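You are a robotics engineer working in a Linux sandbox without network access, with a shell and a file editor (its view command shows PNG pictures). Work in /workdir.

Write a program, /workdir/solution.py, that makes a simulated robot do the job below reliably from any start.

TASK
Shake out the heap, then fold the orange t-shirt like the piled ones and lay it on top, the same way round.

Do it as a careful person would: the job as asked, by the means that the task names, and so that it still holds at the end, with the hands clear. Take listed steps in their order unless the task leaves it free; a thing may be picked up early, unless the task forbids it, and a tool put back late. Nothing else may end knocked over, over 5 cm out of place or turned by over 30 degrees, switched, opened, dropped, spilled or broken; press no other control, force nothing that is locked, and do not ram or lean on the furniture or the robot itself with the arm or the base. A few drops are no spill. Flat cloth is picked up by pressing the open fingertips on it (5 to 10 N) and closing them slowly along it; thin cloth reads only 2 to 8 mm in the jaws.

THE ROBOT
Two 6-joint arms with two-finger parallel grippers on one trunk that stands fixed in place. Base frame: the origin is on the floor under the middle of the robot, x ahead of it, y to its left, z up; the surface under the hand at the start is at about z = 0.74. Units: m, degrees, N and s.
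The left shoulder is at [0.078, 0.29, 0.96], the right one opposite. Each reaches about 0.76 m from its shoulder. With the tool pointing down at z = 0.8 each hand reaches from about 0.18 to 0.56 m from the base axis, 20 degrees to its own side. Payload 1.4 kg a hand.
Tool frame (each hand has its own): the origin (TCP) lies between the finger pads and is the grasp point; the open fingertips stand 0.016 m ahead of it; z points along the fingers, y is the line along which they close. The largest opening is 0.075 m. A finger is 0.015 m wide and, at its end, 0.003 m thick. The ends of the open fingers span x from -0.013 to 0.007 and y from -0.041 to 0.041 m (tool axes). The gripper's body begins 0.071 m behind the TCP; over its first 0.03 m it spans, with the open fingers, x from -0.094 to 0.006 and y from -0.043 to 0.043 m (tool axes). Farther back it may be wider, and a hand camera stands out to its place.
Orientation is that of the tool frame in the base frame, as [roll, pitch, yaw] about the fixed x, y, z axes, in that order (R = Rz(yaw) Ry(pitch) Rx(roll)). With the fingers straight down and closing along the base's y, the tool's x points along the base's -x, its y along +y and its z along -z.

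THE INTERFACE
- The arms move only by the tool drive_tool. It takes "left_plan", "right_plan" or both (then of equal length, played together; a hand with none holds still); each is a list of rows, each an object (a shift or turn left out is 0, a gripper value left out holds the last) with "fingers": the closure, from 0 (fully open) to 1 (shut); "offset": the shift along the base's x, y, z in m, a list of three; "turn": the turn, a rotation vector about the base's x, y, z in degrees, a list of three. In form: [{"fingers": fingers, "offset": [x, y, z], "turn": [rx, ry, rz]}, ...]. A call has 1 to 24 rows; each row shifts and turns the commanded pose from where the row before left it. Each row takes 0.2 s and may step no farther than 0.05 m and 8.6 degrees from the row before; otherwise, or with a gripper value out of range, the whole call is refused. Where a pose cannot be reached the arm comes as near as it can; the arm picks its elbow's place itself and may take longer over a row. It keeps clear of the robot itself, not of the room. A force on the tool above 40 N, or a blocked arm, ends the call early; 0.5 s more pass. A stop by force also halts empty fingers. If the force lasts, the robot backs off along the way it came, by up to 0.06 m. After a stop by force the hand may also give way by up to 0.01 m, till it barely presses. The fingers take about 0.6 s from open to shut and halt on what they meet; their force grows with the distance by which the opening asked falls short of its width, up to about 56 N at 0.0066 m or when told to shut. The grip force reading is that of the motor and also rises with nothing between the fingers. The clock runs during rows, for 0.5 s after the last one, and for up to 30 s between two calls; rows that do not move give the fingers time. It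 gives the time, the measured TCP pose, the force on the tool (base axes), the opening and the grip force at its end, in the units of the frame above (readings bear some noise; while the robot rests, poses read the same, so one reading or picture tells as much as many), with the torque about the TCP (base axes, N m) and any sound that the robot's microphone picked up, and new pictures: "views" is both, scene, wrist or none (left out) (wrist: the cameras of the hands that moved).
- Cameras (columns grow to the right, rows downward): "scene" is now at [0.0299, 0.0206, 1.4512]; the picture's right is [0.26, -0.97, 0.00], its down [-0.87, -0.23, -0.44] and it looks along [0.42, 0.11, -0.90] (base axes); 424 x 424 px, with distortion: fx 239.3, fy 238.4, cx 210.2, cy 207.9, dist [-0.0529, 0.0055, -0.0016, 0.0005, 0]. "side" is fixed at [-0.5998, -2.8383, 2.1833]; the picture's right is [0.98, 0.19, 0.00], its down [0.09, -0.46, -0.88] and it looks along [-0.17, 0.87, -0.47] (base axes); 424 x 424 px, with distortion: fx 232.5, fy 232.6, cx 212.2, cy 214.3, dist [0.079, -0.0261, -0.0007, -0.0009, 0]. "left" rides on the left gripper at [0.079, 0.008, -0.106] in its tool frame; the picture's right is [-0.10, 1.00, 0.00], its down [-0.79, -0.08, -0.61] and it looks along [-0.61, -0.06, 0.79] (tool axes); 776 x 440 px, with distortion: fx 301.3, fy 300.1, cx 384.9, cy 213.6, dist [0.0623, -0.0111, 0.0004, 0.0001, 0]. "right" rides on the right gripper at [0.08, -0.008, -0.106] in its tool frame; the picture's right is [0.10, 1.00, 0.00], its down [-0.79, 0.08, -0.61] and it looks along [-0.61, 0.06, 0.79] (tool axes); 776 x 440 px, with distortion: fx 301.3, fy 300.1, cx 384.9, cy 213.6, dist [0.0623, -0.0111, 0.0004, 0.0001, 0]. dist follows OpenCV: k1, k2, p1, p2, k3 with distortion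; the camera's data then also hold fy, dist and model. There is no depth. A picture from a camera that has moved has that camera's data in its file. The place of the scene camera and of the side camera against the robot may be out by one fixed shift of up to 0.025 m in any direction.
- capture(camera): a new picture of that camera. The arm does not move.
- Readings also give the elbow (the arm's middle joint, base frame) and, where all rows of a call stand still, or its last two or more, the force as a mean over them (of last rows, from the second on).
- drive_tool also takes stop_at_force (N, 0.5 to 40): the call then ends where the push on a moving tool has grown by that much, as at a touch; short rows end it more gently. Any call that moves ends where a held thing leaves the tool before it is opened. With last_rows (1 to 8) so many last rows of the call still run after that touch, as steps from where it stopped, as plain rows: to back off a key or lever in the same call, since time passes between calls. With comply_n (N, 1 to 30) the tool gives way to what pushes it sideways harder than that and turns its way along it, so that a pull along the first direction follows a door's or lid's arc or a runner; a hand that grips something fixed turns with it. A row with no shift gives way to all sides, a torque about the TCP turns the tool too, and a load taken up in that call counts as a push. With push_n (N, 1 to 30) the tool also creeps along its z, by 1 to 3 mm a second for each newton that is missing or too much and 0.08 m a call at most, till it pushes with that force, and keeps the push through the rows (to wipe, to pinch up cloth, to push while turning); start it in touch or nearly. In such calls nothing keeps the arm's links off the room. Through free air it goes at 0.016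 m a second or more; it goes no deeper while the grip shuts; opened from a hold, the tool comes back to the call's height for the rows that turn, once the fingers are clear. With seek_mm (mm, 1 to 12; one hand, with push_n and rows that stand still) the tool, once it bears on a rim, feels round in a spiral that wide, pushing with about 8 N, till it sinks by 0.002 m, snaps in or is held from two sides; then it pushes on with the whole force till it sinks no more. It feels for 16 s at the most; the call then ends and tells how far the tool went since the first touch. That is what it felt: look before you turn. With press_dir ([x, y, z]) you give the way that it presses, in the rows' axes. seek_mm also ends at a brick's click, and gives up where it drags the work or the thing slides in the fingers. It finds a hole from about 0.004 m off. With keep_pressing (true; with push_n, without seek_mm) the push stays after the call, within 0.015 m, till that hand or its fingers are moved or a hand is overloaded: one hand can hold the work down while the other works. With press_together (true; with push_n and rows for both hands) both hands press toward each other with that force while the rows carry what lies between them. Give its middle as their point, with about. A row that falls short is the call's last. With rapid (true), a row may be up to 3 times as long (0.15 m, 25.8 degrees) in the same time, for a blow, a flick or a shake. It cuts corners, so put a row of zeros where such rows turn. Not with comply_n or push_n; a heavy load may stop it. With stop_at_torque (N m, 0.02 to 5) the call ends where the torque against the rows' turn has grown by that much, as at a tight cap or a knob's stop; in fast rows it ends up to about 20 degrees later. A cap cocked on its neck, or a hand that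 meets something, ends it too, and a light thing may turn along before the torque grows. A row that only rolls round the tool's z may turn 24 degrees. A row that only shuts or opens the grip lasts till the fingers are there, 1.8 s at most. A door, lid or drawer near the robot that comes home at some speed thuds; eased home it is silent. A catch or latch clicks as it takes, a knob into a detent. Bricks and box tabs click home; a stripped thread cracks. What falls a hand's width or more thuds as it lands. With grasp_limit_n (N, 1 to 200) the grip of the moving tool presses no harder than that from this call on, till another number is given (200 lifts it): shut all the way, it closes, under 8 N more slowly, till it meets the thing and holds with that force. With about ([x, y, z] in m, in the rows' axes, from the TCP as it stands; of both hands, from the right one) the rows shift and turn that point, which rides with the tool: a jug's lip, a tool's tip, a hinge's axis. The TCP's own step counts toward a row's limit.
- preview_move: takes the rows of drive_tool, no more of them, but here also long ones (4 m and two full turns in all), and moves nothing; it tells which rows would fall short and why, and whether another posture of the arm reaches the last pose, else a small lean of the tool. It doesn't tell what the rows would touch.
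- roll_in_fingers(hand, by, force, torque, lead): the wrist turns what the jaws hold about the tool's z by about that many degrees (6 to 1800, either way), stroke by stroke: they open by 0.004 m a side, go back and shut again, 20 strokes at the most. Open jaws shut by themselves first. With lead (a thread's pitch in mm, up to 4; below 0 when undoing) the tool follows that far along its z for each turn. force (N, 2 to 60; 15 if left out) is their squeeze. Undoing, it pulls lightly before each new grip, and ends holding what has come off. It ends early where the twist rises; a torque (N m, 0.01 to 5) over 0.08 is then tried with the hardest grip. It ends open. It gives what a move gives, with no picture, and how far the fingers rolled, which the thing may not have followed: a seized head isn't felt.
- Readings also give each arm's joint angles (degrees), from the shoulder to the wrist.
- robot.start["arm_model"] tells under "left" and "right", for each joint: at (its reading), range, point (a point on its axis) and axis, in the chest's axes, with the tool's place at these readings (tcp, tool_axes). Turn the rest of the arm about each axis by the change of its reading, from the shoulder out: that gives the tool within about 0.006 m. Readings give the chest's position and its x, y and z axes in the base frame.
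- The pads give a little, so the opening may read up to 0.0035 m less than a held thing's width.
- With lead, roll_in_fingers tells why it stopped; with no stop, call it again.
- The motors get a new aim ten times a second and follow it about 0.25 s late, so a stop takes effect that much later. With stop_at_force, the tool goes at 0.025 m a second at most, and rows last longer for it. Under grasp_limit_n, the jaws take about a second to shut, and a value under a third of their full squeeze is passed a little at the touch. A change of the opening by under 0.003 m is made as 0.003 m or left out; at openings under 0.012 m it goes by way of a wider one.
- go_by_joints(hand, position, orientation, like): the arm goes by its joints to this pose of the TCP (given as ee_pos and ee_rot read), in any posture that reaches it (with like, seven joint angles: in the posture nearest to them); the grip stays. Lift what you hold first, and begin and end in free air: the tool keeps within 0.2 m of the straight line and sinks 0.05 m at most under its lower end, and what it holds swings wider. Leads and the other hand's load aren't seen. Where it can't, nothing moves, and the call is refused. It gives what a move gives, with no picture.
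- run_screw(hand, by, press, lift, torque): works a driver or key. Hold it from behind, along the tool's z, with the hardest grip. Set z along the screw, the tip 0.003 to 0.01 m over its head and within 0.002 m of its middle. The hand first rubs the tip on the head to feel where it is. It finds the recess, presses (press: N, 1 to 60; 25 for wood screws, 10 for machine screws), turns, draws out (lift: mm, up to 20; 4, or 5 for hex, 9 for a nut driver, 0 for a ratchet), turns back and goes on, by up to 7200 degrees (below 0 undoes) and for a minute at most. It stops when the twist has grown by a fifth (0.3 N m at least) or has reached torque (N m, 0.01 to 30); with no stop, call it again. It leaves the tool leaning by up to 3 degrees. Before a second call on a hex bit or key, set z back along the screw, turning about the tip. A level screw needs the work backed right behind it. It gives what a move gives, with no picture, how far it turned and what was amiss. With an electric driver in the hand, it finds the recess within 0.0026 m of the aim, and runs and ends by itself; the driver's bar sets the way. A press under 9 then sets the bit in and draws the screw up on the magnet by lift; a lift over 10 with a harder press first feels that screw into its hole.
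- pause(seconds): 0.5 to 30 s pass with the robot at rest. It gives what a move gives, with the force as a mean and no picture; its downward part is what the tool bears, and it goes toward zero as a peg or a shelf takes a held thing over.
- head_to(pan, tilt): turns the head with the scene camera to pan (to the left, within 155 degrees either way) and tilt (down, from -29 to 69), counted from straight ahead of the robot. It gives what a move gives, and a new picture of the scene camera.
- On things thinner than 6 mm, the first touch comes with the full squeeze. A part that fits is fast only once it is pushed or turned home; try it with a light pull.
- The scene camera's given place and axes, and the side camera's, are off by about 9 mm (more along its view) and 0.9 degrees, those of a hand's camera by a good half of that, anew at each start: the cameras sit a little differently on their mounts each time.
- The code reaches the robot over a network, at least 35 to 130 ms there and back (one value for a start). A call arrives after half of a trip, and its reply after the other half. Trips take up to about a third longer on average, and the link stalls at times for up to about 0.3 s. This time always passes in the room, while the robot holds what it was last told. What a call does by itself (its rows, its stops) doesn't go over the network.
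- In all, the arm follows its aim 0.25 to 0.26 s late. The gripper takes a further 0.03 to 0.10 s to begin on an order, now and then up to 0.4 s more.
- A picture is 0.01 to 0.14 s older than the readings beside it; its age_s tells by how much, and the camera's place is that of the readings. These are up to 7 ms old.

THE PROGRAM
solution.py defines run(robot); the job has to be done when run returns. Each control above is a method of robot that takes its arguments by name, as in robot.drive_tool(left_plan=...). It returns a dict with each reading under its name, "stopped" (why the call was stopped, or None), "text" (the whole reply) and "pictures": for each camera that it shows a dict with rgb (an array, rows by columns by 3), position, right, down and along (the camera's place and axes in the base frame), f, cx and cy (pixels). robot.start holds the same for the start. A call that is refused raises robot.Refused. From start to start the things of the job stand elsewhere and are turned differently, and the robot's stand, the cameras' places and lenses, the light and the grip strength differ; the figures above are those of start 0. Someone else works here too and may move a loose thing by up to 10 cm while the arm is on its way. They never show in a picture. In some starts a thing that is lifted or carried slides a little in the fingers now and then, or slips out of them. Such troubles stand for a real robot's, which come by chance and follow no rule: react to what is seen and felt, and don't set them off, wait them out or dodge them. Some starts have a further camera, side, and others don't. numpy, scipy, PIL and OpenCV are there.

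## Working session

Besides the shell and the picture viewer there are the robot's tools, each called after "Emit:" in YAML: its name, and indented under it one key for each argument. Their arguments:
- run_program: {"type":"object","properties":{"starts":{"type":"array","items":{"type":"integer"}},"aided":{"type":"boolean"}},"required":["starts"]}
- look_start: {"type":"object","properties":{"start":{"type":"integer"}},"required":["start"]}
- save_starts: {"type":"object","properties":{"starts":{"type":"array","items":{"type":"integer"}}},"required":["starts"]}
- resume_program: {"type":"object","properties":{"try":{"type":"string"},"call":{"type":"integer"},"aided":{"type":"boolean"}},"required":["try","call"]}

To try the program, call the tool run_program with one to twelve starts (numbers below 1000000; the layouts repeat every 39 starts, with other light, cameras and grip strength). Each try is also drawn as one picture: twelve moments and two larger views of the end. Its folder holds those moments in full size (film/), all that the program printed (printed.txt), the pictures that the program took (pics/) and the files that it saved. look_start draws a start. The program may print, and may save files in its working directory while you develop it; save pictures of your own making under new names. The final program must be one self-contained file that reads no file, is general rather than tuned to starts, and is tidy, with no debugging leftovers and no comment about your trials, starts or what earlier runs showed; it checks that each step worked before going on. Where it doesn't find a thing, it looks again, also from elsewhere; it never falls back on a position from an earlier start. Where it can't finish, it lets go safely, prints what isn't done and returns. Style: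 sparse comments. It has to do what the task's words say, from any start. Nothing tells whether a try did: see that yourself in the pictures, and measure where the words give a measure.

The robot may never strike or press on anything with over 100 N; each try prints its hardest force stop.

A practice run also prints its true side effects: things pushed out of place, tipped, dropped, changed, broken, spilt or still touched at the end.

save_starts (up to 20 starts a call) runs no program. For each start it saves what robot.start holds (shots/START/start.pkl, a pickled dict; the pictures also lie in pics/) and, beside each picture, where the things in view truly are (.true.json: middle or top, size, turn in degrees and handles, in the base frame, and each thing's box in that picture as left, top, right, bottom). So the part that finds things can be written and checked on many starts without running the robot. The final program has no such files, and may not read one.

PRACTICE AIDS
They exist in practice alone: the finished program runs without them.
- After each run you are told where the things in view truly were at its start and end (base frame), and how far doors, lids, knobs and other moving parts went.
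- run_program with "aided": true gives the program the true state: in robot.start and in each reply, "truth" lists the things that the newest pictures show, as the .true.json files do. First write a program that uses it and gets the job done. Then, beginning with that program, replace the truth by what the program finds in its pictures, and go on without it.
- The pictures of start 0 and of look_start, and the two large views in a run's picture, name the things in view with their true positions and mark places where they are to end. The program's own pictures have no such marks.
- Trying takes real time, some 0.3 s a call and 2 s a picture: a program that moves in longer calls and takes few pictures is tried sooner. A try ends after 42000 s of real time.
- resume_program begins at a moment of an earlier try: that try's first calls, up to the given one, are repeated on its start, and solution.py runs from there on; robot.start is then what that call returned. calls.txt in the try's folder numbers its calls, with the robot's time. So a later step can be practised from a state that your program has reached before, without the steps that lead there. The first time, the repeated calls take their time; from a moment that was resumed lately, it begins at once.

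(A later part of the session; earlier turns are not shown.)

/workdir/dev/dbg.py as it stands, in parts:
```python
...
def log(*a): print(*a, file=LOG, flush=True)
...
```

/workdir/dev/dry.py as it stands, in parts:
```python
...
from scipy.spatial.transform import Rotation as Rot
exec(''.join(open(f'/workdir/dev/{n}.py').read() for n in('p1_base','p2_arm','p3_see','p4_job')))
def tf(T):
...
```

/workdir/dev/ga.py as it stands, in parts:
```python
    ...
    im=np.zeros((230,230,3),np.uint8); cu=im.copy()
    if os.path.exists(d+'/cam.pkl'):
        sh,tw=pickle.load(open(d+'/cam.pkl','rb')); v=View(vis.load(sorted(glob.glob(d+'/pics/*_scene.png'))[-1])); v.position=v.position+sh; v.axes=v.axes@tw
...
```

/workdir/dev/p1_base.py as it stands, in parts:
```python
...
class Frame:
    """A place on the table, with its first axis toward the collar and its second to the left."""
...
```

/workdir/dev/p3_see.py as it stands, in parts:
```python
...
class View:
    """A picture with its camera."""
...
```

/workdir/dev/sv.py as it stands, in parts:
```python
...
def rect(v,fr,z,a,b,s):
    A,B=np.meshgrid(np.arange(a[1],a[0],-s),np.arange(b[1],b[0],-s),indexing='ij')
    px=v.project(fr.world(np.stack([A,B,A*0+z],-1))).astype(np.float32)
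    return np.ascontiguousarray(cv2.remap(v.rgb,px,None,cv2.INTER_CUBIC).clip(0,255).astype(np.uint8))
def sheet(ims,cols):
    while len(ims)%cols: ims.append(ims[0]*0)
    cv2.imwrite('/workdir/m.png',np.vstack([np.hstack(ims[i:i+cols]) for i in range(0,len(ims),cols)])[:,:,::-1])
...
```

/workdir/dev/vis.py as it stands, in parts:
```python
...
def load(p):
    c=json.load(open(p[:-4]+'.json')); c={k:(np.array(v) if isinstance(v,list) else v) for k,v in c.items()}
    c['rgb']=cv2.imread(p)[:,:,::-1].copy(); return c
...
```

Emit:
run_program:
  starts: [0,2,3,5,8,11,43,45,46,48,49,51]
  aided: true

```text
start 0: the program ran to its end; ended at 209 s after 79 calls; force stops 0; side effects: none; picture: runs/047_start0/film.png
truly, at the start (base frame, m): orange baby t-shirt middle [0.484, 0.076, 0.742], its own corners (two of the hem, then the upper outer ends) [[0.283, 0.18, 0.742], [0.325, -0.085, 0.744], [0.602, -0.117, 0.743], [0.538, 0.296, 0.743]], the middle of its top edge [0.643, 0.1, 0.742], 100% lying open; folded teal t-shirt middle [0.426, -0.403, 0.794], turned -96.0 degrees; folded blue t-shirt middle [0.429, -0.406, 0.774], turned -96.0 degrees; folded cream t-shirt middle [0.426, -0.41, 0.754], turned -97.0 degrees; clothes tray middle [0.428, -0.403, 0.746], turned -96.0 degrees
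truly, at the end (base frame, m): orange baby t-shirt middle [0.417, -0.401, 0.818], its own corners (two of the hem, then the upper outer ends) [[0.511, -0.356, 0.806], [0.453, -0.5, 0.784], [0.426, -0.39, 0.823], [0.431, -0.392, 0.809]], the middle of its top edge [0.506, -0.422, 0.806], 31% lying open; folded teal t-shirt middle [0.426, -0.403, 0.794], turned -96.0 degrees; folded blue t-shirt middle [0.429, -0.406, 0.774], turned -96.0 degrees; folded cream t-shirt middle [0.426, -0.41, 0.754], turned -97.0 degrees; clothes tray middle [0.428, -0.403, 0.746], turned -96.0 degrees
END c [-9.  1.] top 0.846 neck [ 82. -11.]

start 2: the program ran to its end; ended at 30 s after 12 calls; force stops 0; side effects: baby tee is still touched; picture: runs/047_start2/film.png
truly, at the start (base frame, m): orange baby t-shirt middle [0.505, 0.198, 0.742], its own corners (two of the hem, then the upper outer ends) [[0.307, 0.31, 0.742], [0.341, 0.043, 0.744], [0.617, 0.002, 0.743], [0.566, 0.417, 0.743]], the middle of its top edge [0.664, 0.218, 0.742], 100% lying open; folded teal t-shirt middle [0.42, -0.262, 0.794], turned -70.0 degrees; folded blue t-shirt middle [0.422, -0.254, 0.774], turned -70.0 degrees; folded cream t-shirt middle [0.421, -0.258, 0.754], turned -71.0 degrees; clothes tray middle [0.42, -0.261, 0.746], turned -71.0 degrees
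truly, at the end (base frame, m): orange baby t-shirt middle [0.48, 0.192, 0.742], its own corners (two of the hem, then the upper outer ends) [[0.29, 0.3, 0.743], [0.349, 0.043, 0.745], [0.595, -0.001, 0.742], [0.536, 0.411, 0.742]], the middle of its top edge [0.638, 0.215, 0.742], 100% lying open; folded blue t-shirt middle [0.422, -0.254, 0.774], turned -70.0 degrees; clothes tray middle [0.42, -0.261, 0.746], turned -71.0 degrees; folded cream t-shirt middle [0.421, -0.258, 0.754], turned -71.0 degrees; folded teal t-shirt middle [0.42, -0.262, 0.794], turned -70.0 degrees
FAILED the fingers got no hold of the shirt

start 3: the program ran to its end; ended at 227 s after 87 calls; force stops 0; side effects: none; picture: runs/047_start3/film.png
truly, at the start (base frame, m): orange baby t-shirt middle [0.411, 0.136, 0.742], its own corners (two of the hem, then the upper outer ends) [[0.251, 0.295, 0.742], [0.212, 0.029, 0.744], [0.468, -0.084, 0.743], [0.528, 0.33, 0.743]], the middle of its top edge [0.571, 0.112, 0.742], 100% lying open; folded teal t-shirt middle [0.327, -0.293, 0.794], turned -93.0 degrees; folded blue t-shirt middle [0.33, -0.294, 0.774], turned -92.0 degrees; folded cream t-shirt middle [0.327, -0.298, 0.754], turned -93.0 degrees; clothes tray middle [0.328, -0.293, 0.746], turned -93.0 degrees
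truly, at the end (base frame, m): orange baby t-shirt middle [0.294, -0.292, 0.818], its own corners (two of the hem, then the upper outer ends) [[0.352, -0.213, 0.807], [0.35, -0.359, 0.822], [0.297, -0.282, 0.822], [0.281, -0.291, 0.809]], the middle of its top edge [0.389, -0.284, 0.806], 31% lying open; folded teal t-shirt middle [0.327, -0.293, 0.794], turned -93.0 degrees; folded blue t-shirt middle [0.33, -0.294, 0.774], turned -92.0 degrees; folded cream t-shirt middle [0.327, -0.298, 0.754], turned -93.0 degrees; clothes tray middle [0.328, -0.293, 0.746], turned -93.0 degrees
END c [-33.  -1.] top 0.842 neck [61. 12.]

start 5: the program ran to its end; ended at 223 s after 84 calls; force stops 0; side effects: none; picture: runs/047_start5/film.png
truly, at the start (base frame, m): orange baby t-shirt middle [0.421, 0.04, 0.742], its own corners (two of the hem, then the upper outer ends) [[0.236, 0.171, 0.742], [0.241, -0.098, 0.744], [0.512, -0.167, 0.743], [0.504, 0.251, 0.743]], the middle of its top edge [0.581, 0.043, 0.742], 100% lying open; folded teal t-shirt middle [0.394, -0.364, 0.794], turned -112.0 degrees; folded blue t-shirt middle [0.396, -0.371, 0.774], turned -112.0 degrees; folded cream t-shirt middle [0.392, -0.372, 0.754], turned -113.0 degrees; clothes tray middle [0.395, -0.363, 0.746], turned -112.0 degrees
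truly, at the end (base frame, m): orange baby t-shirt middle [0.375, -0.36, 0.821], its own corners (two of the hem, then the upper outer ends) [[0.46, -0.347, 0.814], [0.408, -0.436, 0.806], [0.385, -0.346, 0.828], [0.378, -0.352, 0.809]], the middle of its top edge [0.451, -0.395, 0.806], 28% lying open; folded teal t-shirt middle [0.394, -0.364, 0.794], turned -112.0 degrees; folded blue t-shirt middle [0.396, -0.371, 0.774], turned -112.0 degrees; folded cream t-shirt middle [0.392, -0.372, 0.754], turned -113.0 degrees; clothes tray middle [0.395, -0.363, 0.746], turned -112.0 degrees
END c [-19.  -3.] top 0.845 neck [64. -7.]

start 8: the program ran to its end; ended at 216 s after 82 calls; force stops 0; side effects: none; picture: runs/047_start8/film.png
truly, at the start (base frame, m): orange baby t-shirt middle [0.48, 0.203, 0.742], its own corners (two of the hem, then the upper outer ends) [[0.283, 0.315, 0.742], [0.315, 0.048, 0.744], [0.592, 0.006, 0.743], [0.541, 0.421, 0.743]], the middle of its top edge [0.639, 0.223, 0.742], 100% lying open; folded teal t-shirt middle [0.404, -0.201, 0.794], turned -96.0 degrees; folded blue t-shirt middle [0.407, -0.205, 0.774], turned -96.0 degrees; folded cream t-shirt middle [0.404, -0.209, 0.754], turned -97.0 degrees; clothes tray middle [0.405, -0.201, 0.746], turned -96.0 degrees
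truly, at the end (base frame, m): orange baby t-shirt middle [0.377, -0.217, 0.816], its own corners (two of the hem, then the upper outer ends) [[0.45, -0.133, 0.819], [0.428, -0.29, 0.789], [0.394, -0.179, 0.813], [0.431, -0.19, 0.817]], the middle of its top edge [0.458, -0.279, 0.806], 33% lying open
!! 56 finish>fold_hem>clasp_end>clasp>scoop ["stopped in row 5 (right hand): the force on the tool changed by as much as was asked; the commanded pose now lies on the row's line, as far along as the tool 
!! 58 finish>fold_hem>clasp_end>clasp>scoop ["stopped in row 10 (right hand): the force on the tool changed by as much as was asked; the commanded pose now lies on the row's line, as far along as the tool

start 11: the program ran to its end; ended at 213 s after 81 calls; force stops 0; side effects: none; picture: runs/047_start11/film.png
truly, at the start (base frame, m): orange baby t-shirt middle [0.477, 0.036, 0.742], its own corners (two of the hem, then the upper outer ends) [[0.341, 0.217, 0.742], [0.265, -0.041, 0.744], [0.502, -0.189, 0.743], [0.621, 0.212, 0.743]], the middle of its top edge [0.632, -0.01, 0.742], 100% lying open; folded teal t-shirt middle [0.493, -0.383, 0.794], turned -81.0 degrees; folded blue t-shirt middle [0.497, -0.376, 0.774], turned -80.0 degrees; folded cream t-shirt middle [0.495, -0.379, 0.754], turned -81.0 degrees; clothes tray middle [0.494, -0.382, 0.746], turned -81.0 degrees
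truly, at the end (base frame, m): orange baby t-shirt middle [0.476, -0.386, 0.824], its own corners (two of the hem, then the upper outer ends) [[0.516, -0.364, 0.81], [0.562, -0.454, 0.812], [0.474, -0.395, 0.831], [0.462, -0.369, 0.816]], the middle of its top edge [0.561, -0.377, 0.806], 25% lying open; folded teal t-shirt middle [0.493, -0.383, 0.794], turned -81.0 degrees; folded blue t-shirt middle [0.497, -0.376, 0.774], turned -80.0 degrees; folded cream t-shirt middle [0.495, -0.379, 0.754], turned -81.0 degrees; clothes tray middle [0.494, -0.382, 0.746], turned -81.0 degrees
END c [-17.  -0.] top 0.852 neck [68. -5.]

start 43: the program ran to its end; ended at 223 s after 85 calls; force stops 0; side effects: none; picture: runs/047_start43/film.png
truly, at the start (base frame, m): orange baby t-shirt middle [0.443, 0.144, 0.742], its own corners (two of the hem, then the upper outer ends) [[0.224, 0.199, 0.742], [0.327, -0.049, 0.744], [0.604, -0.015, 0.743], [0.444, 0.371, 0.743]], the middle of its top edge [0.592, 0.206, 0.742], 100% lying open; folded teal t-shirt middle [0.42, -0.256, 0.794], turned -77.0 degrees; folded blue t-shirt middle [0.424, -0.249, 0.774], turned -77.0 degrees; folded cream t-shirt middle [0.422, -0.252, 0.754], turned -78.0 degrees; clothes tray middle [0.421, -0.255, 0.746], turned -77.0 degrees
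truly, at the end (base frame, m): orange baby t-shirt middle [0.403, -0.268, 0.818], its own corners (two of the hem, then the upper outer ends) [[0.456, -0.208, 0.82], [0.475, -0.341, 0.788], [0.404, -0.247, 0.825], [0.4, -0.273, 0.814]], the middle of its top edge [0.483, -0.257, 0.806], 30% lying open; folded teal t-shirt middle [0.42, -0.256, 0.794], turned -77.0 degrees
!! 61 finish>fold_hem>clasp_end>clasp>scoop ["stopped in row 8 (right hand): the force on the tool changed by as much as was asked; the commanded pose now lies on the row's line, as far along as the tool 
END c [-19.  -8.] top 0.84 neck [ 61. -15.]

start 45: the program ran to its end; ended at 233 s after 88 calls; force stops 0; side effects: none; picture: runs/047_start45/film.png
truly, at the start (base frame, m): orange baby t-shirt middle [0.439, 0.16, 0.742], its own corners (two of the hem, then the upper outer ends) [[0.285, 0.325, 0.742], [0.236, 0.06, 0.744], [0.488, -0.062, 0.743], [0.563, 0.349, 0.743]], the middle of its top edge [0.598, 0.131, 0.742], 100% lying open; folded teal t-shirt middle [0.344, -0.264, 0.794], turned -90.0 degrees; folded blue t-shirt middle [0.348, -0.263, 0.774], turned -90.0 degrees; folded cream t-shirt middle [0.344, -0.267, 0.754], turned -91.0 degrees; clothes tray middle [0.345, -0.263, 0.746], turned -90.0 degrees
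truly, at the end (base frame, m): orange baby t-shirt middle [0.305, -0.272, 0.819], its own corners (two of the hem, then the upper outer ends) [[0.379, -0.197, 0.817], [0.366, -0.35, 0.796], [0.328, -0.262, 0.832], [0.319, -0.288, 0.814]], the middle of its top edge [0.386, -0.283, 0.806], 30% lying open; folded teal t-shirt middle [0.344, -0.264, 0.794], turned -90.0 degrees; folded blue t-shirt middle [0.348, -0.263, 0.774], turned -90.0 degrees; folded cream t-shirt middle [0.344, -0.267, 0.754], turned -91.0 degrees; clothes tray middle [0.345, -0.263, 0.746], turned -90.0 degrees
END c [-39.  -8.] top 0.846 neck [ 42. -19.]

start 46: the program ran to its end; ended at 230 s after 83 calls; force stops 0; side effects: none; picture: runs/047_start46/film.png
truly, at the start (base frame, m): orange baby t-shirt middle [0.445, 0.087, 0.742], its own corners (two of the hem, then the upper outer ends) [[0.227, 0.146, 0.742], [0.325, -0.104, 0.744], [0.603, -0.075, 0.743], [0.45, 0.314, 0.743]], the middle of its top edge [0.595, 0.147, 0.742], 100% lying open; folded teal t-shirt middle [0.385, -0.342, 0.794], turned -74.0 degrees; folded blue t-shirt middle [0.389, -0.335, 0.774], turned -74.0 degrees; folded cream t-shirt middle [0.387, -0.338, 0.754], turned -75.0 degrees; clothes tray middle [0.386, -0.341, 0.746], turned -74.0 degrees
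truly, at the end (base frame, m): orange baby t-shirt middle [0.371, -0.345, 0.82], its own corners (two of the hem, then the upper outer ends) [[0.427, -0.266, 0.818], [0.458, -0.421, 0.824], [0.373, -0.322, 0.814], [0.396, -0.365, 0.822]], the middle of its top edge [0.445, -0.297, 0.812], 29% lying open; folded teal t-shirt middle [0.385, -0.342, 0.794], turned -74.0 degrees; folded blue t-shirt middle [0.389, -0.335, 0.774], turned -74.0 degrees; folded cream t-shirt middle [0.387, -0.338, 0.754], turned -75.0 degrees; clothes tray middle [0.386, -0.341, 0.746], turned -74.0 degrees
END c [-14.   1.] top 0.848 neck [70. 27.]

start 48: the program ran to its end; ended at 211 s after 78 calls; force stops 0; side effects: baby tee is still touched; picture: runs/047_start48/film.png
truly, at the start (base frame, m): orange baby t-shirt middle [0.414, 0.087, 0.742], its own corners (two of the hem, then the upper outer ends) [[0.194, 0.138, 0.742], [0.301, -0.109, 0.744], [0.578, -0.07, 0.743], [0.412, 0.313, 0.743]], the middle of its top edge [0.562, 0.151, 0.742], 100% lying open; folded teal t-shirt middle [0.389, -0.307, 0.794], turned -104.0 degrees; folded blue t-shirt middle [0.391, -0.315, 0.774], turned -103.0 degrees; folded cream t-shirt middle [0.388, -0.317, 0.754], turned -105.0 degrees; clothes tray middle [0.39, -0.306, 0.746], turned -104.0 degrees
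truly, at the end (base frame, m): orange baby t-shirt middle [0.387, 0.043, 0.753], its own corners (two of the hem, then the upper outer ends) [[0.3, 0.079, 0.756], [0.317, -0.028, 0.752], [0.389, 0.074, 0.75], [0.412, 0.012, 0.768]], the middle of its top edge [0.298, 0.055, 0.742], 26% lying open; folded blue t-shirt middle [0.391, -0.315, 0.774], turned -103.0 degrees; clothes tray middle [0.39, -0.306, 0.746], turned -104.0 degrees; folded cream t-shirt middle [0.388, -0.317, 0.754], turned -105.0 degrees; folded teal t-shirt middle [0.389, -0.307, 0.794], turned -104.0 degrees; small cog tray middle [0.495, 0.32, 0.476], turned 90.0 degrees; big cog tray middle [0.495, -0.285, 0.476], turned 90.0 degrees; birch play board middle [0.495, 0.02, 0.374], turned 90.0 degrees
!! 65 finish>fold_hem>clasp_end>clasp>scoop ["stopped in row 8 (right hand): the force on the tool changed by as much as was asked; the commanded pose now lies on the row's line, as far along as the tool 
FAILED the fingers got no hold of the fold

start 49: the program ran to its end; ended at 233 s after 89 calls; force stops 0; side effects: none; picture: runs/047_start49/film.png
truly, at the start (base frame, m): orange baby t-shirt middle [0.402, 0.195, 0.742], its own corners (two of the hem, then the upper outer ends) [[0.199, 0.295, 0.742], [0.248, 0.03, 0.744], [0.526, 0.005, 0.743], [0.451, 0.416, 0.743]], the middle of its top edge [0.561, 0.224, 0.742], 100% lying open; folded teal t-shirt middle [0.368, -0.249, 0.794], turned -89.0 degrees; folded blue t-shirt middle [0.373, -0.247, 0.774], turned -89.0 degrees; folded cream t-shirt middle [0.369, -0.251, 0.754], turned -90.0 degrees; clothes tray middle [0.369, -0.248, 0.746], turned -89.0 degrees
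truly, at the end (base frame, m): orange baby t-shirt middle [0.34, -0.263, 0.82], its own corners (two of the hem, then the upper outer ends) [[0.407, -0.203, 0.812], [0.405, -0.341, 0.782], [0.363, -0.221, 0.822], [0.334, -0.275, 0.809]], the middle of its top edge [0.42, -0.248, 0.808], 26% lying open; folded teal t-shirt middle [0.368, -0.249, 0.794], turned -89.0 degrees; folded blue t-shirt middle [0.373, -0.247, 0.774], turned -89.0 degrees; folded cream t-shirt middle [0.369, -0.251, 0.754], turned -90.0 degrees; clothes tray middle [0.369, -0.248, 0.746], turned -89.0 degrees
END c [-28. -14.] top 0.844 neck [52.  0.]

start 51: the program ran to its end; ended at 226 s after 86 calls; force stops 0; side effects: none; picture: runs/047_start51/film.png
truly, at the start (base frame, m): orange baby t-shirt middle [0.427, 0.252, 0.742], its own corners (two of the hem, then the upper outer ends) [[0.304, 0.442, 0.742], [0.21, 0.19, 0.744], [0.436, 0.025, 0.743], [0.583, 0.417, 0.743]], the middle of its top edge [0.578, 0.195, 0.742], 100% lying open; folded teal t-shirt middle [0.368, -0.177, 0.794], turned -100.0 degrees; folded blue t-shirt middle [0.371, -0.183, 0.774], turned -99.0 degrees; folded cream t-shirt middle [0.368, -0.186, 0.754], turned -101.0 degrees; clothes tray middle [0.369, -0.176, 0.746], turned -100.0 degrees
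truly, at the end (base frame, m): orange baby t-shirt middle [0.354, -0.172, 0.823], its own corners (two of the hem, then the upper outer ends) [[0.42, -0.143, 0.816], [0.39, -0.229, 0.811], [0.332, -0.15, 0.822], [0.357, -0.182, 0.811]], the middle of its top edge [0.445, -0.205, 0.806], 27% lying open
!! 64 finish>fold_hem>clasp_end>clasp>scoop ["stopped in row 8 (right hand): the force on the tool changed by as much as was asked; the commanded pose now lies on the row's line, as far along as the tool
```

```bash
cd /workdir; python3 dev/ga.py runs/047_start{0,3,5,8,11}; cp m.png m1.png; python3 dev/ga.py runs/047_start{43,45,46,48,49,51}
```

```text
(no output)
```

View /workdir/m1.png

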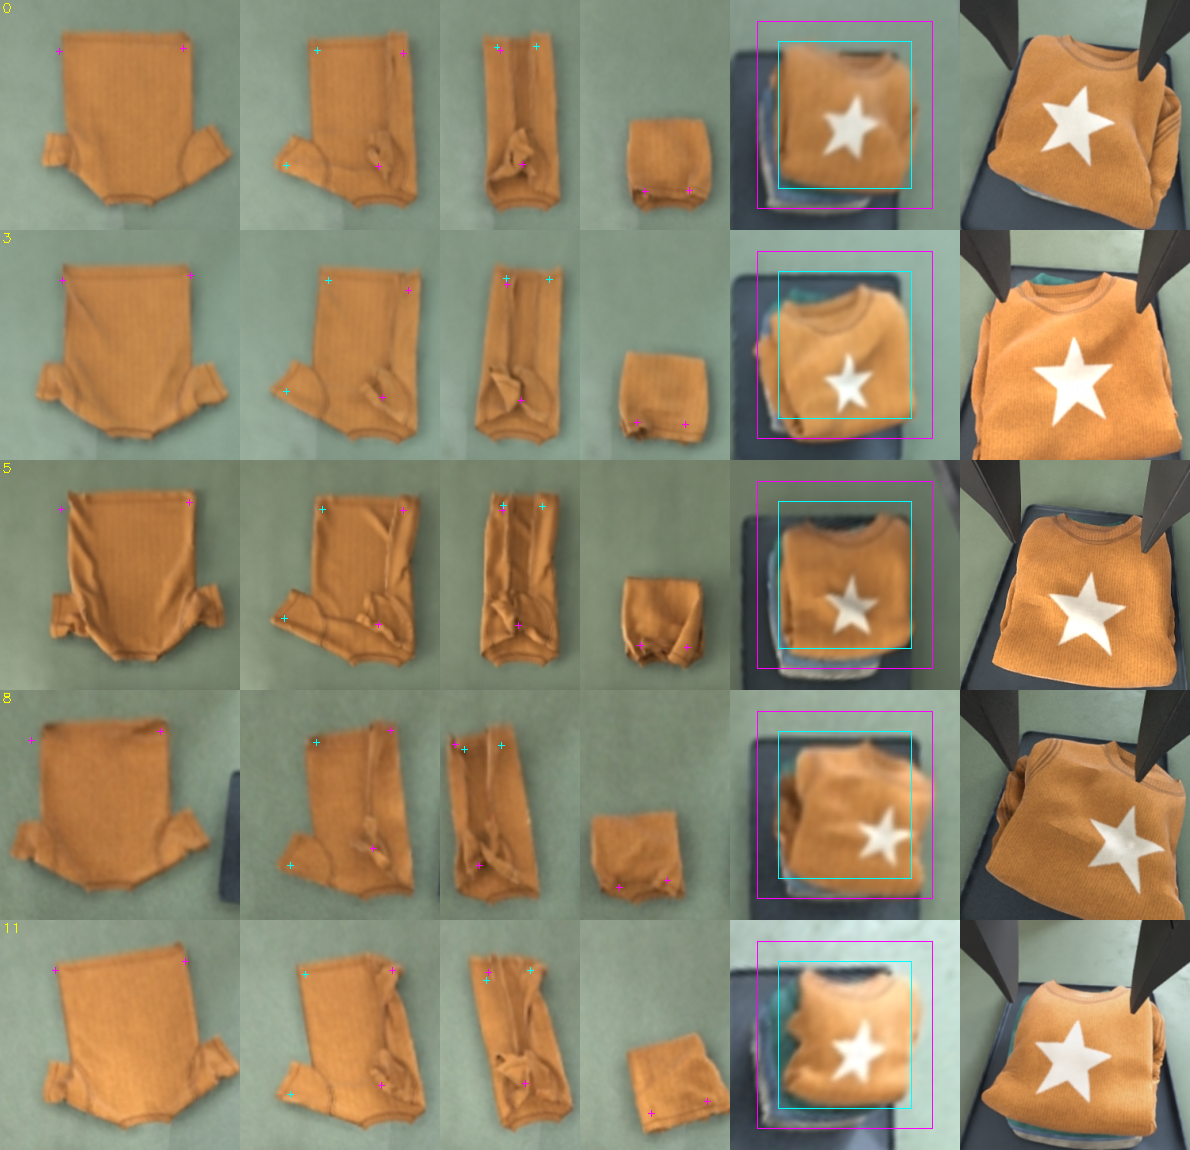

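View /workdir/m.png

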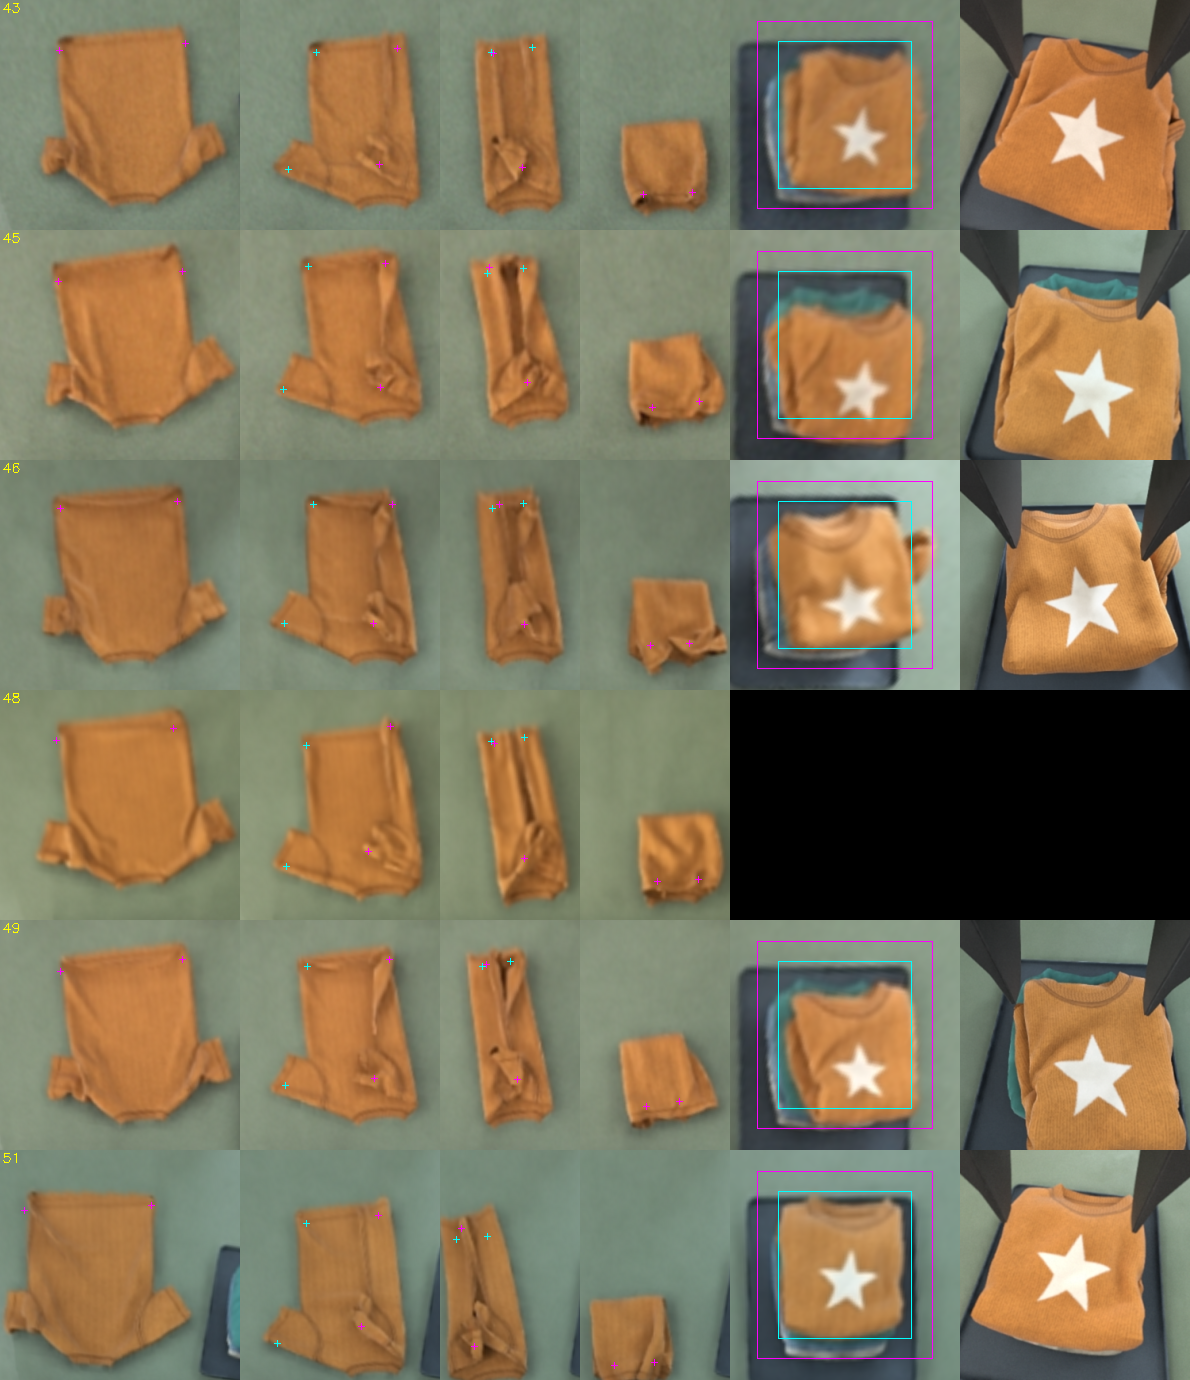

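```bash
cd /workdir; cat > dev/x.py <<'E'
import sys,glob,cv2,numpy as np
rows=[]
for n in sys.argv[1:]:
    d='runs/047_start'+n; R=sorted(glob.glob(d+'/pics/*_right.png')); S=sorted(glob.glob(d+'/pics/*_scene.png'))
    a=cv2.imread(R[-3])[0:300,150:630]; b=cv2.imread(R[-1])[0:300,190:590]
    s=cv2.imread(S[-4])[130:250,100:230]; s=cv2.resize(s,(325,300),interpolation=cv2.INTER_CUBIC)
    r=np.hstack([a,s,b]); cv2.putText(r,n,(2,14),0,.5,(0,255,255),1); rows.append(cv2.resize(r,None,fx=.8,fy=.8,interpolation=cv2.INTER_AREA))
cv2.imwrite('m.png',np.vstack(rows))
E
python3 dev/x.py 0 43 45 49 51; for n in 0 3 5 8 11 43 45 46 48 49 51; do echo $n $(grep -E "scoop" runs/047_start$n/log.txt | grep -v '!!' | tail -1 | grep -oE "e\[[^]]*\]|g0.[0-9]+" | tr '\n' ' ') '|' $(grep -E "gather" runs/047_start$n/log.txt | tail -1 | grep -oE "g0.[0-9]+" | tr '\n' ' ') $(grep -E "box" runs/047_start$n/log.txt | tail -2 | grep -oE "box \([^)]*\) [0-9.]+ x [0-9.]+" | tr '\n' ' '); done
```

```text
0 e[ 6 0 15] g0.0035 e[ 5 3 14] g0.0043 | g0.0070 g0.0062 box (0.460 0.057 1.3) 0.331 x 0.137 box (0.378 0.051 2.4) 0.171 x 0.158
3 e[ 3 1 15] g0.0031 e[ 7 0 14] g0.0035 | g0.0070 g0.0062 box (0.455 0.056 -4.0) 0.329 x 0.149 box (0.370 0.062 -0.1) 0.171 x 0.168
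5 e[ 5 -1 11] g0.0041 e[ 4 7 15] g0.0041 | g0.0064 g0.0069 box (0.467 0.059 -0.6) 0.327 x 0.143 box (0.383 0.063 2.7) 0.171 x 0.156
8 e[ 5 0 11] g0.0024 e[ 6 4 16] g0.0046 | g0.0031 g0.0074 box (0.455 0.118 6.6) 0.332 x 0.150 box (0.372 0.114 8.8) 0.170 x 0.169
11 e[ 2 -2 13] g0.0035 e[ 2 1 18] g0.0049 | g0.0080 g0.0070 box (0.467 0.061 12.7) 0.336 x 0.139 box (0.381 0.041 20.8) 0.168 x 0.168
43 e[ 4 -3 13] g0.0048 e[ 6 2 15] g0.0048 | g0.0074 g0.0069 box (0.455 0.064 4.6) 0.331 x 0.146 box (0.373 0.059 4.7) 0.170 x 0.161
45 e[ 3 -1 15] g0.0044 e[ 4 -1 21] g0.0040 | g0.0050 g0.0076 box (0.486 0.065 11.2) 0.326 x 0.141 box (0.407 0.046 17.2) 0.177 x 0.173
46 e[ 6 -5 12] g0.0034 e[ 7 4 18] g0.0042 | g0.0080 g0.0057 box (0.471 0.065 7.0) 0.331 x 0.139 box (0.384 0.045 10.1) 0.177 x 0.169
48 e[ 4 -2 13] g0.0034 e[ 4 4 19] g0.0067 | g0.0076 g0.0000 box (0.456 0.054 9.6) 0.334 x 0.136 box (0.372 0.029 3.6) 0.171 x 0.163
49 e[ 7 -2 14] g0.0043 e[ 8 4 20] g0.0031 | g0.0043 g0.0082 box (0.471 0.085 9.4) 0.331 x 0.125 box (0.390 0.066 20.4) 0.175 x 0.159
51 e[ 4 -2 8] g0.0040 e[ 1 3 15] g0.0034 | g0.0076 g0.0068 box (0.413 0.136 6.6) 0.328 x 0.136 box (0.325 0.127 4.2) 0.161 x 0.149
```

View /workdir/m.png

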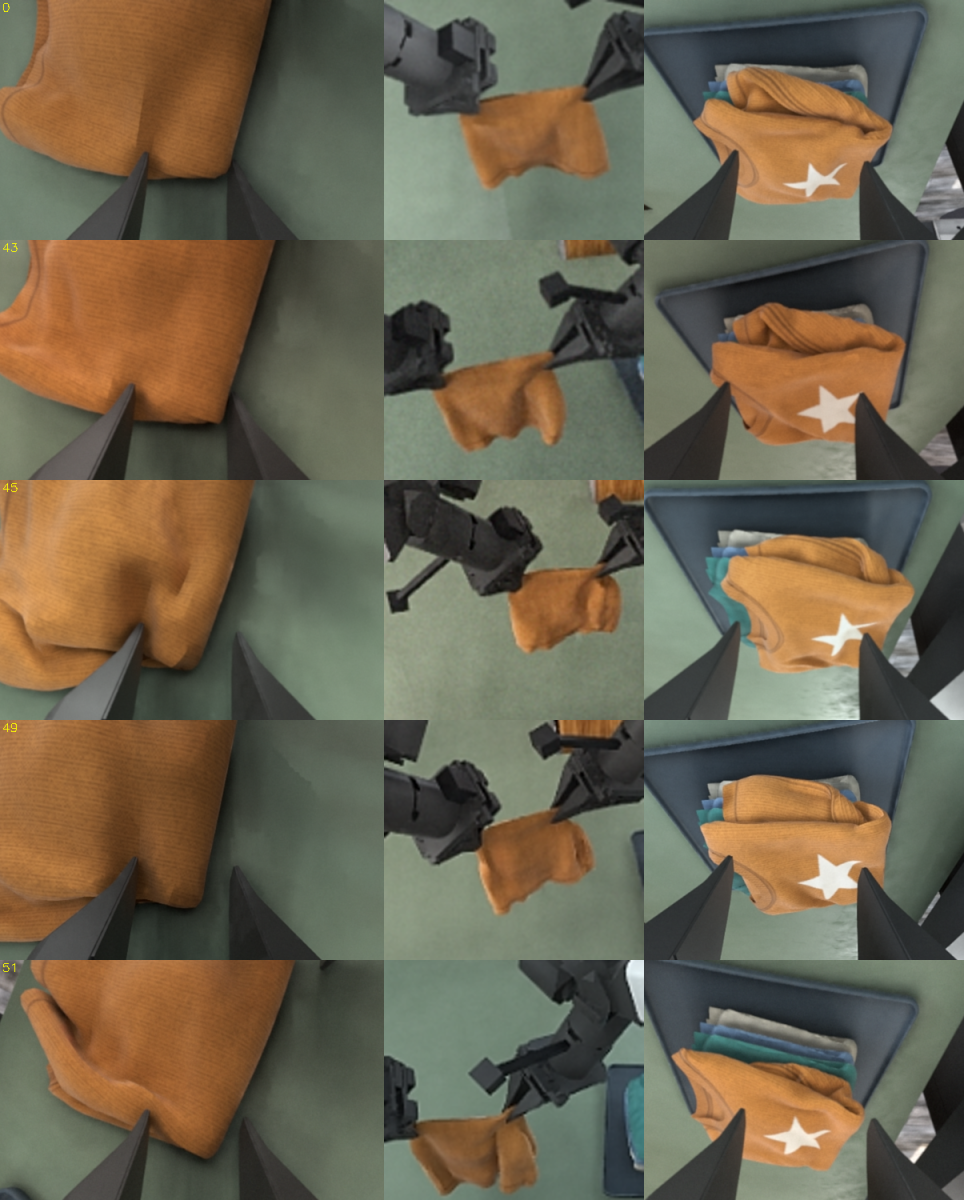

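```bash
cd /workdir; for n in 0 3 5 8 11 43 45 46 48 49 51; do echo $n $(awk '/finish2>look /{f=1} f' runs/047_start$n/log.txt | grep "stand" | sed -E 's/ +stand (.)[a-z]+ off/\1/; s/rot.*agree//; s/at .*//' | tr '\n' ' '); done; cat > dev/x.py <<'E'
import sys,glob,cv2,numpy as np
ims=[]
for n in sys.argv[1:]:
    d='runs/047_start'+n; A=sorted(glob.glob(d+'/al*.jpg'))
    for f in A[-2:]:
        a=cv2.imread(f)[0:300,140:640].copy(); cv2.putText(a,n,(2,14),0,.5,(0,255,255),1); ims.append(cv2.resize(a,None,fx=.6,fy=.6,interpolation=cv2.INTER_AREA))
cv2.imwrite('m.png',np.vstack([np.hstack(ims[i:i+4]) for i in range(0,len(ims),4)]))
E
python3 dev/x.py 0 3 8 45 48 49 11 46
```

```text
0 l [ 0. 0. -3.] 0.75 r [ 9. 2. -4.] 0.86 l [ 0. 0. -3.] 0.66 r [ 9. 3. -5.] 0.90
3 l [ 0. 0. -3.] 0.61 r [ 2. 12. -8.] 0.88 l [ 0. 0. -1.] 0.65 r [ 1. 14. -9.] 0.91
5 l [ 0. 0. -2.] 0.51 r [ 0. 0. -4.] 0.79
8 l [ 0. 0. -2.] 0.60 r [ 2. 12. -7.] 0.86 l [ 0. 0. -1.] 0.64 r [ 4. 11. -3.] 0.89
11 l [0. 0. 1.] 0.53 r [10. -9. 2.] 0.96 l [ 0. 0. -2.] 0.57 r [11. -7. 2.] 0.90
43 l [ 0. 0. -1.] 0.67 r [ 1. 5. -9.] 0.90 l [ 0. 0. -2.] 0.54 r [ 3. 7. -10.] 0.90
45 l [ 0. 0. -1.] 0.52 r [18. 2. 3.] 0.95 l [ 0. 0. -9.] 0.60 r [22. 3. 2.] 0.95 l [ 0. 0. -9.] 0.65 r [25. 2. 2.] 0.94
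46 l [0. 0. 1.] 0.61 r [ 8. -16. -6.] 0.87 l [0. 0. 1.] 0.61 r [ 8. -16. -5.] 0.74
48 l [ 0. 0. -3.] 0.55 r [ 0. 0. -7.] 0.62
49 l [0. 0. 0.] 0.54 r [ 7. 0. -6.] 0.83 l [0. 0. 0.] 0.54 r [13. 4. -6.] 0.82 l [ 0. 0. -0.] 0.55 r [15. 6. -5.] 0.81
51 l [ 0. 0. -1.] 0.63 r [ 0. 0. -12.] 0.77
```

View /workdir/m.png

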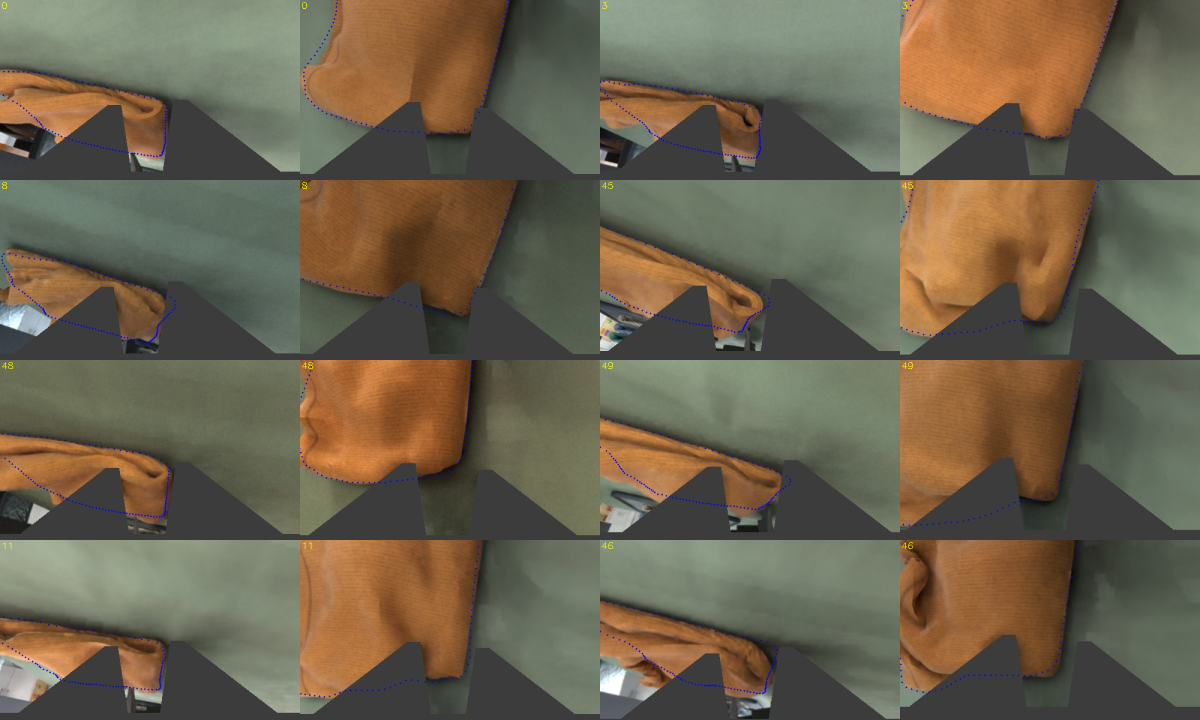

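```bash
cd /workdir; cat > dev/ld.py <<'E'
# ld.py idx dirs : scene pictures (from the end) in the pile's frame
import sys,glob,re,pickle,os
sys.path.insert(0,'/workdir/dev'); from sv import *
import vis
ims=[]
for d in sys.argv[2:]:
  if not os.path.exists(d+'/cam.pkl'): continue
  for i in eval(sys.argv[1]+','):
    sh,tw=pickle.load(open(d+'/cam.pkl','rb')); v=View(vis.load(sorted(glob.glob(d+'/pics/*_scene.png'))[i])); v.position=v.position+sh; v.axes=v.axes@tw
    fr=Frame(*map(float,re.findall(r'see: pile \(([^)]*)\)',open(d+'/log.txt').read())[-1].split()))
    s=.3/200; im=rect(v,fr,.825,(-.15,.15),(-.15,.15),s)[:200,:200].copy()
    cv2.rectangle(im,(int((.15-.0815)/s),int((.15-.089)/s)),(int((.15+.0815)/s),int((.15+.089)/s)),(0,255,255),1)
    cv2.putText(im,d.split('start')[-1],(2,12),0,.45,(255,255,0),1); ims.append(im)
sheet(ims,6)
E
python3 dev/ld.py -2,-1 runs/047_start{0,3,5,8,11,43,45,46,49,51}
```

```text
(no output)
```

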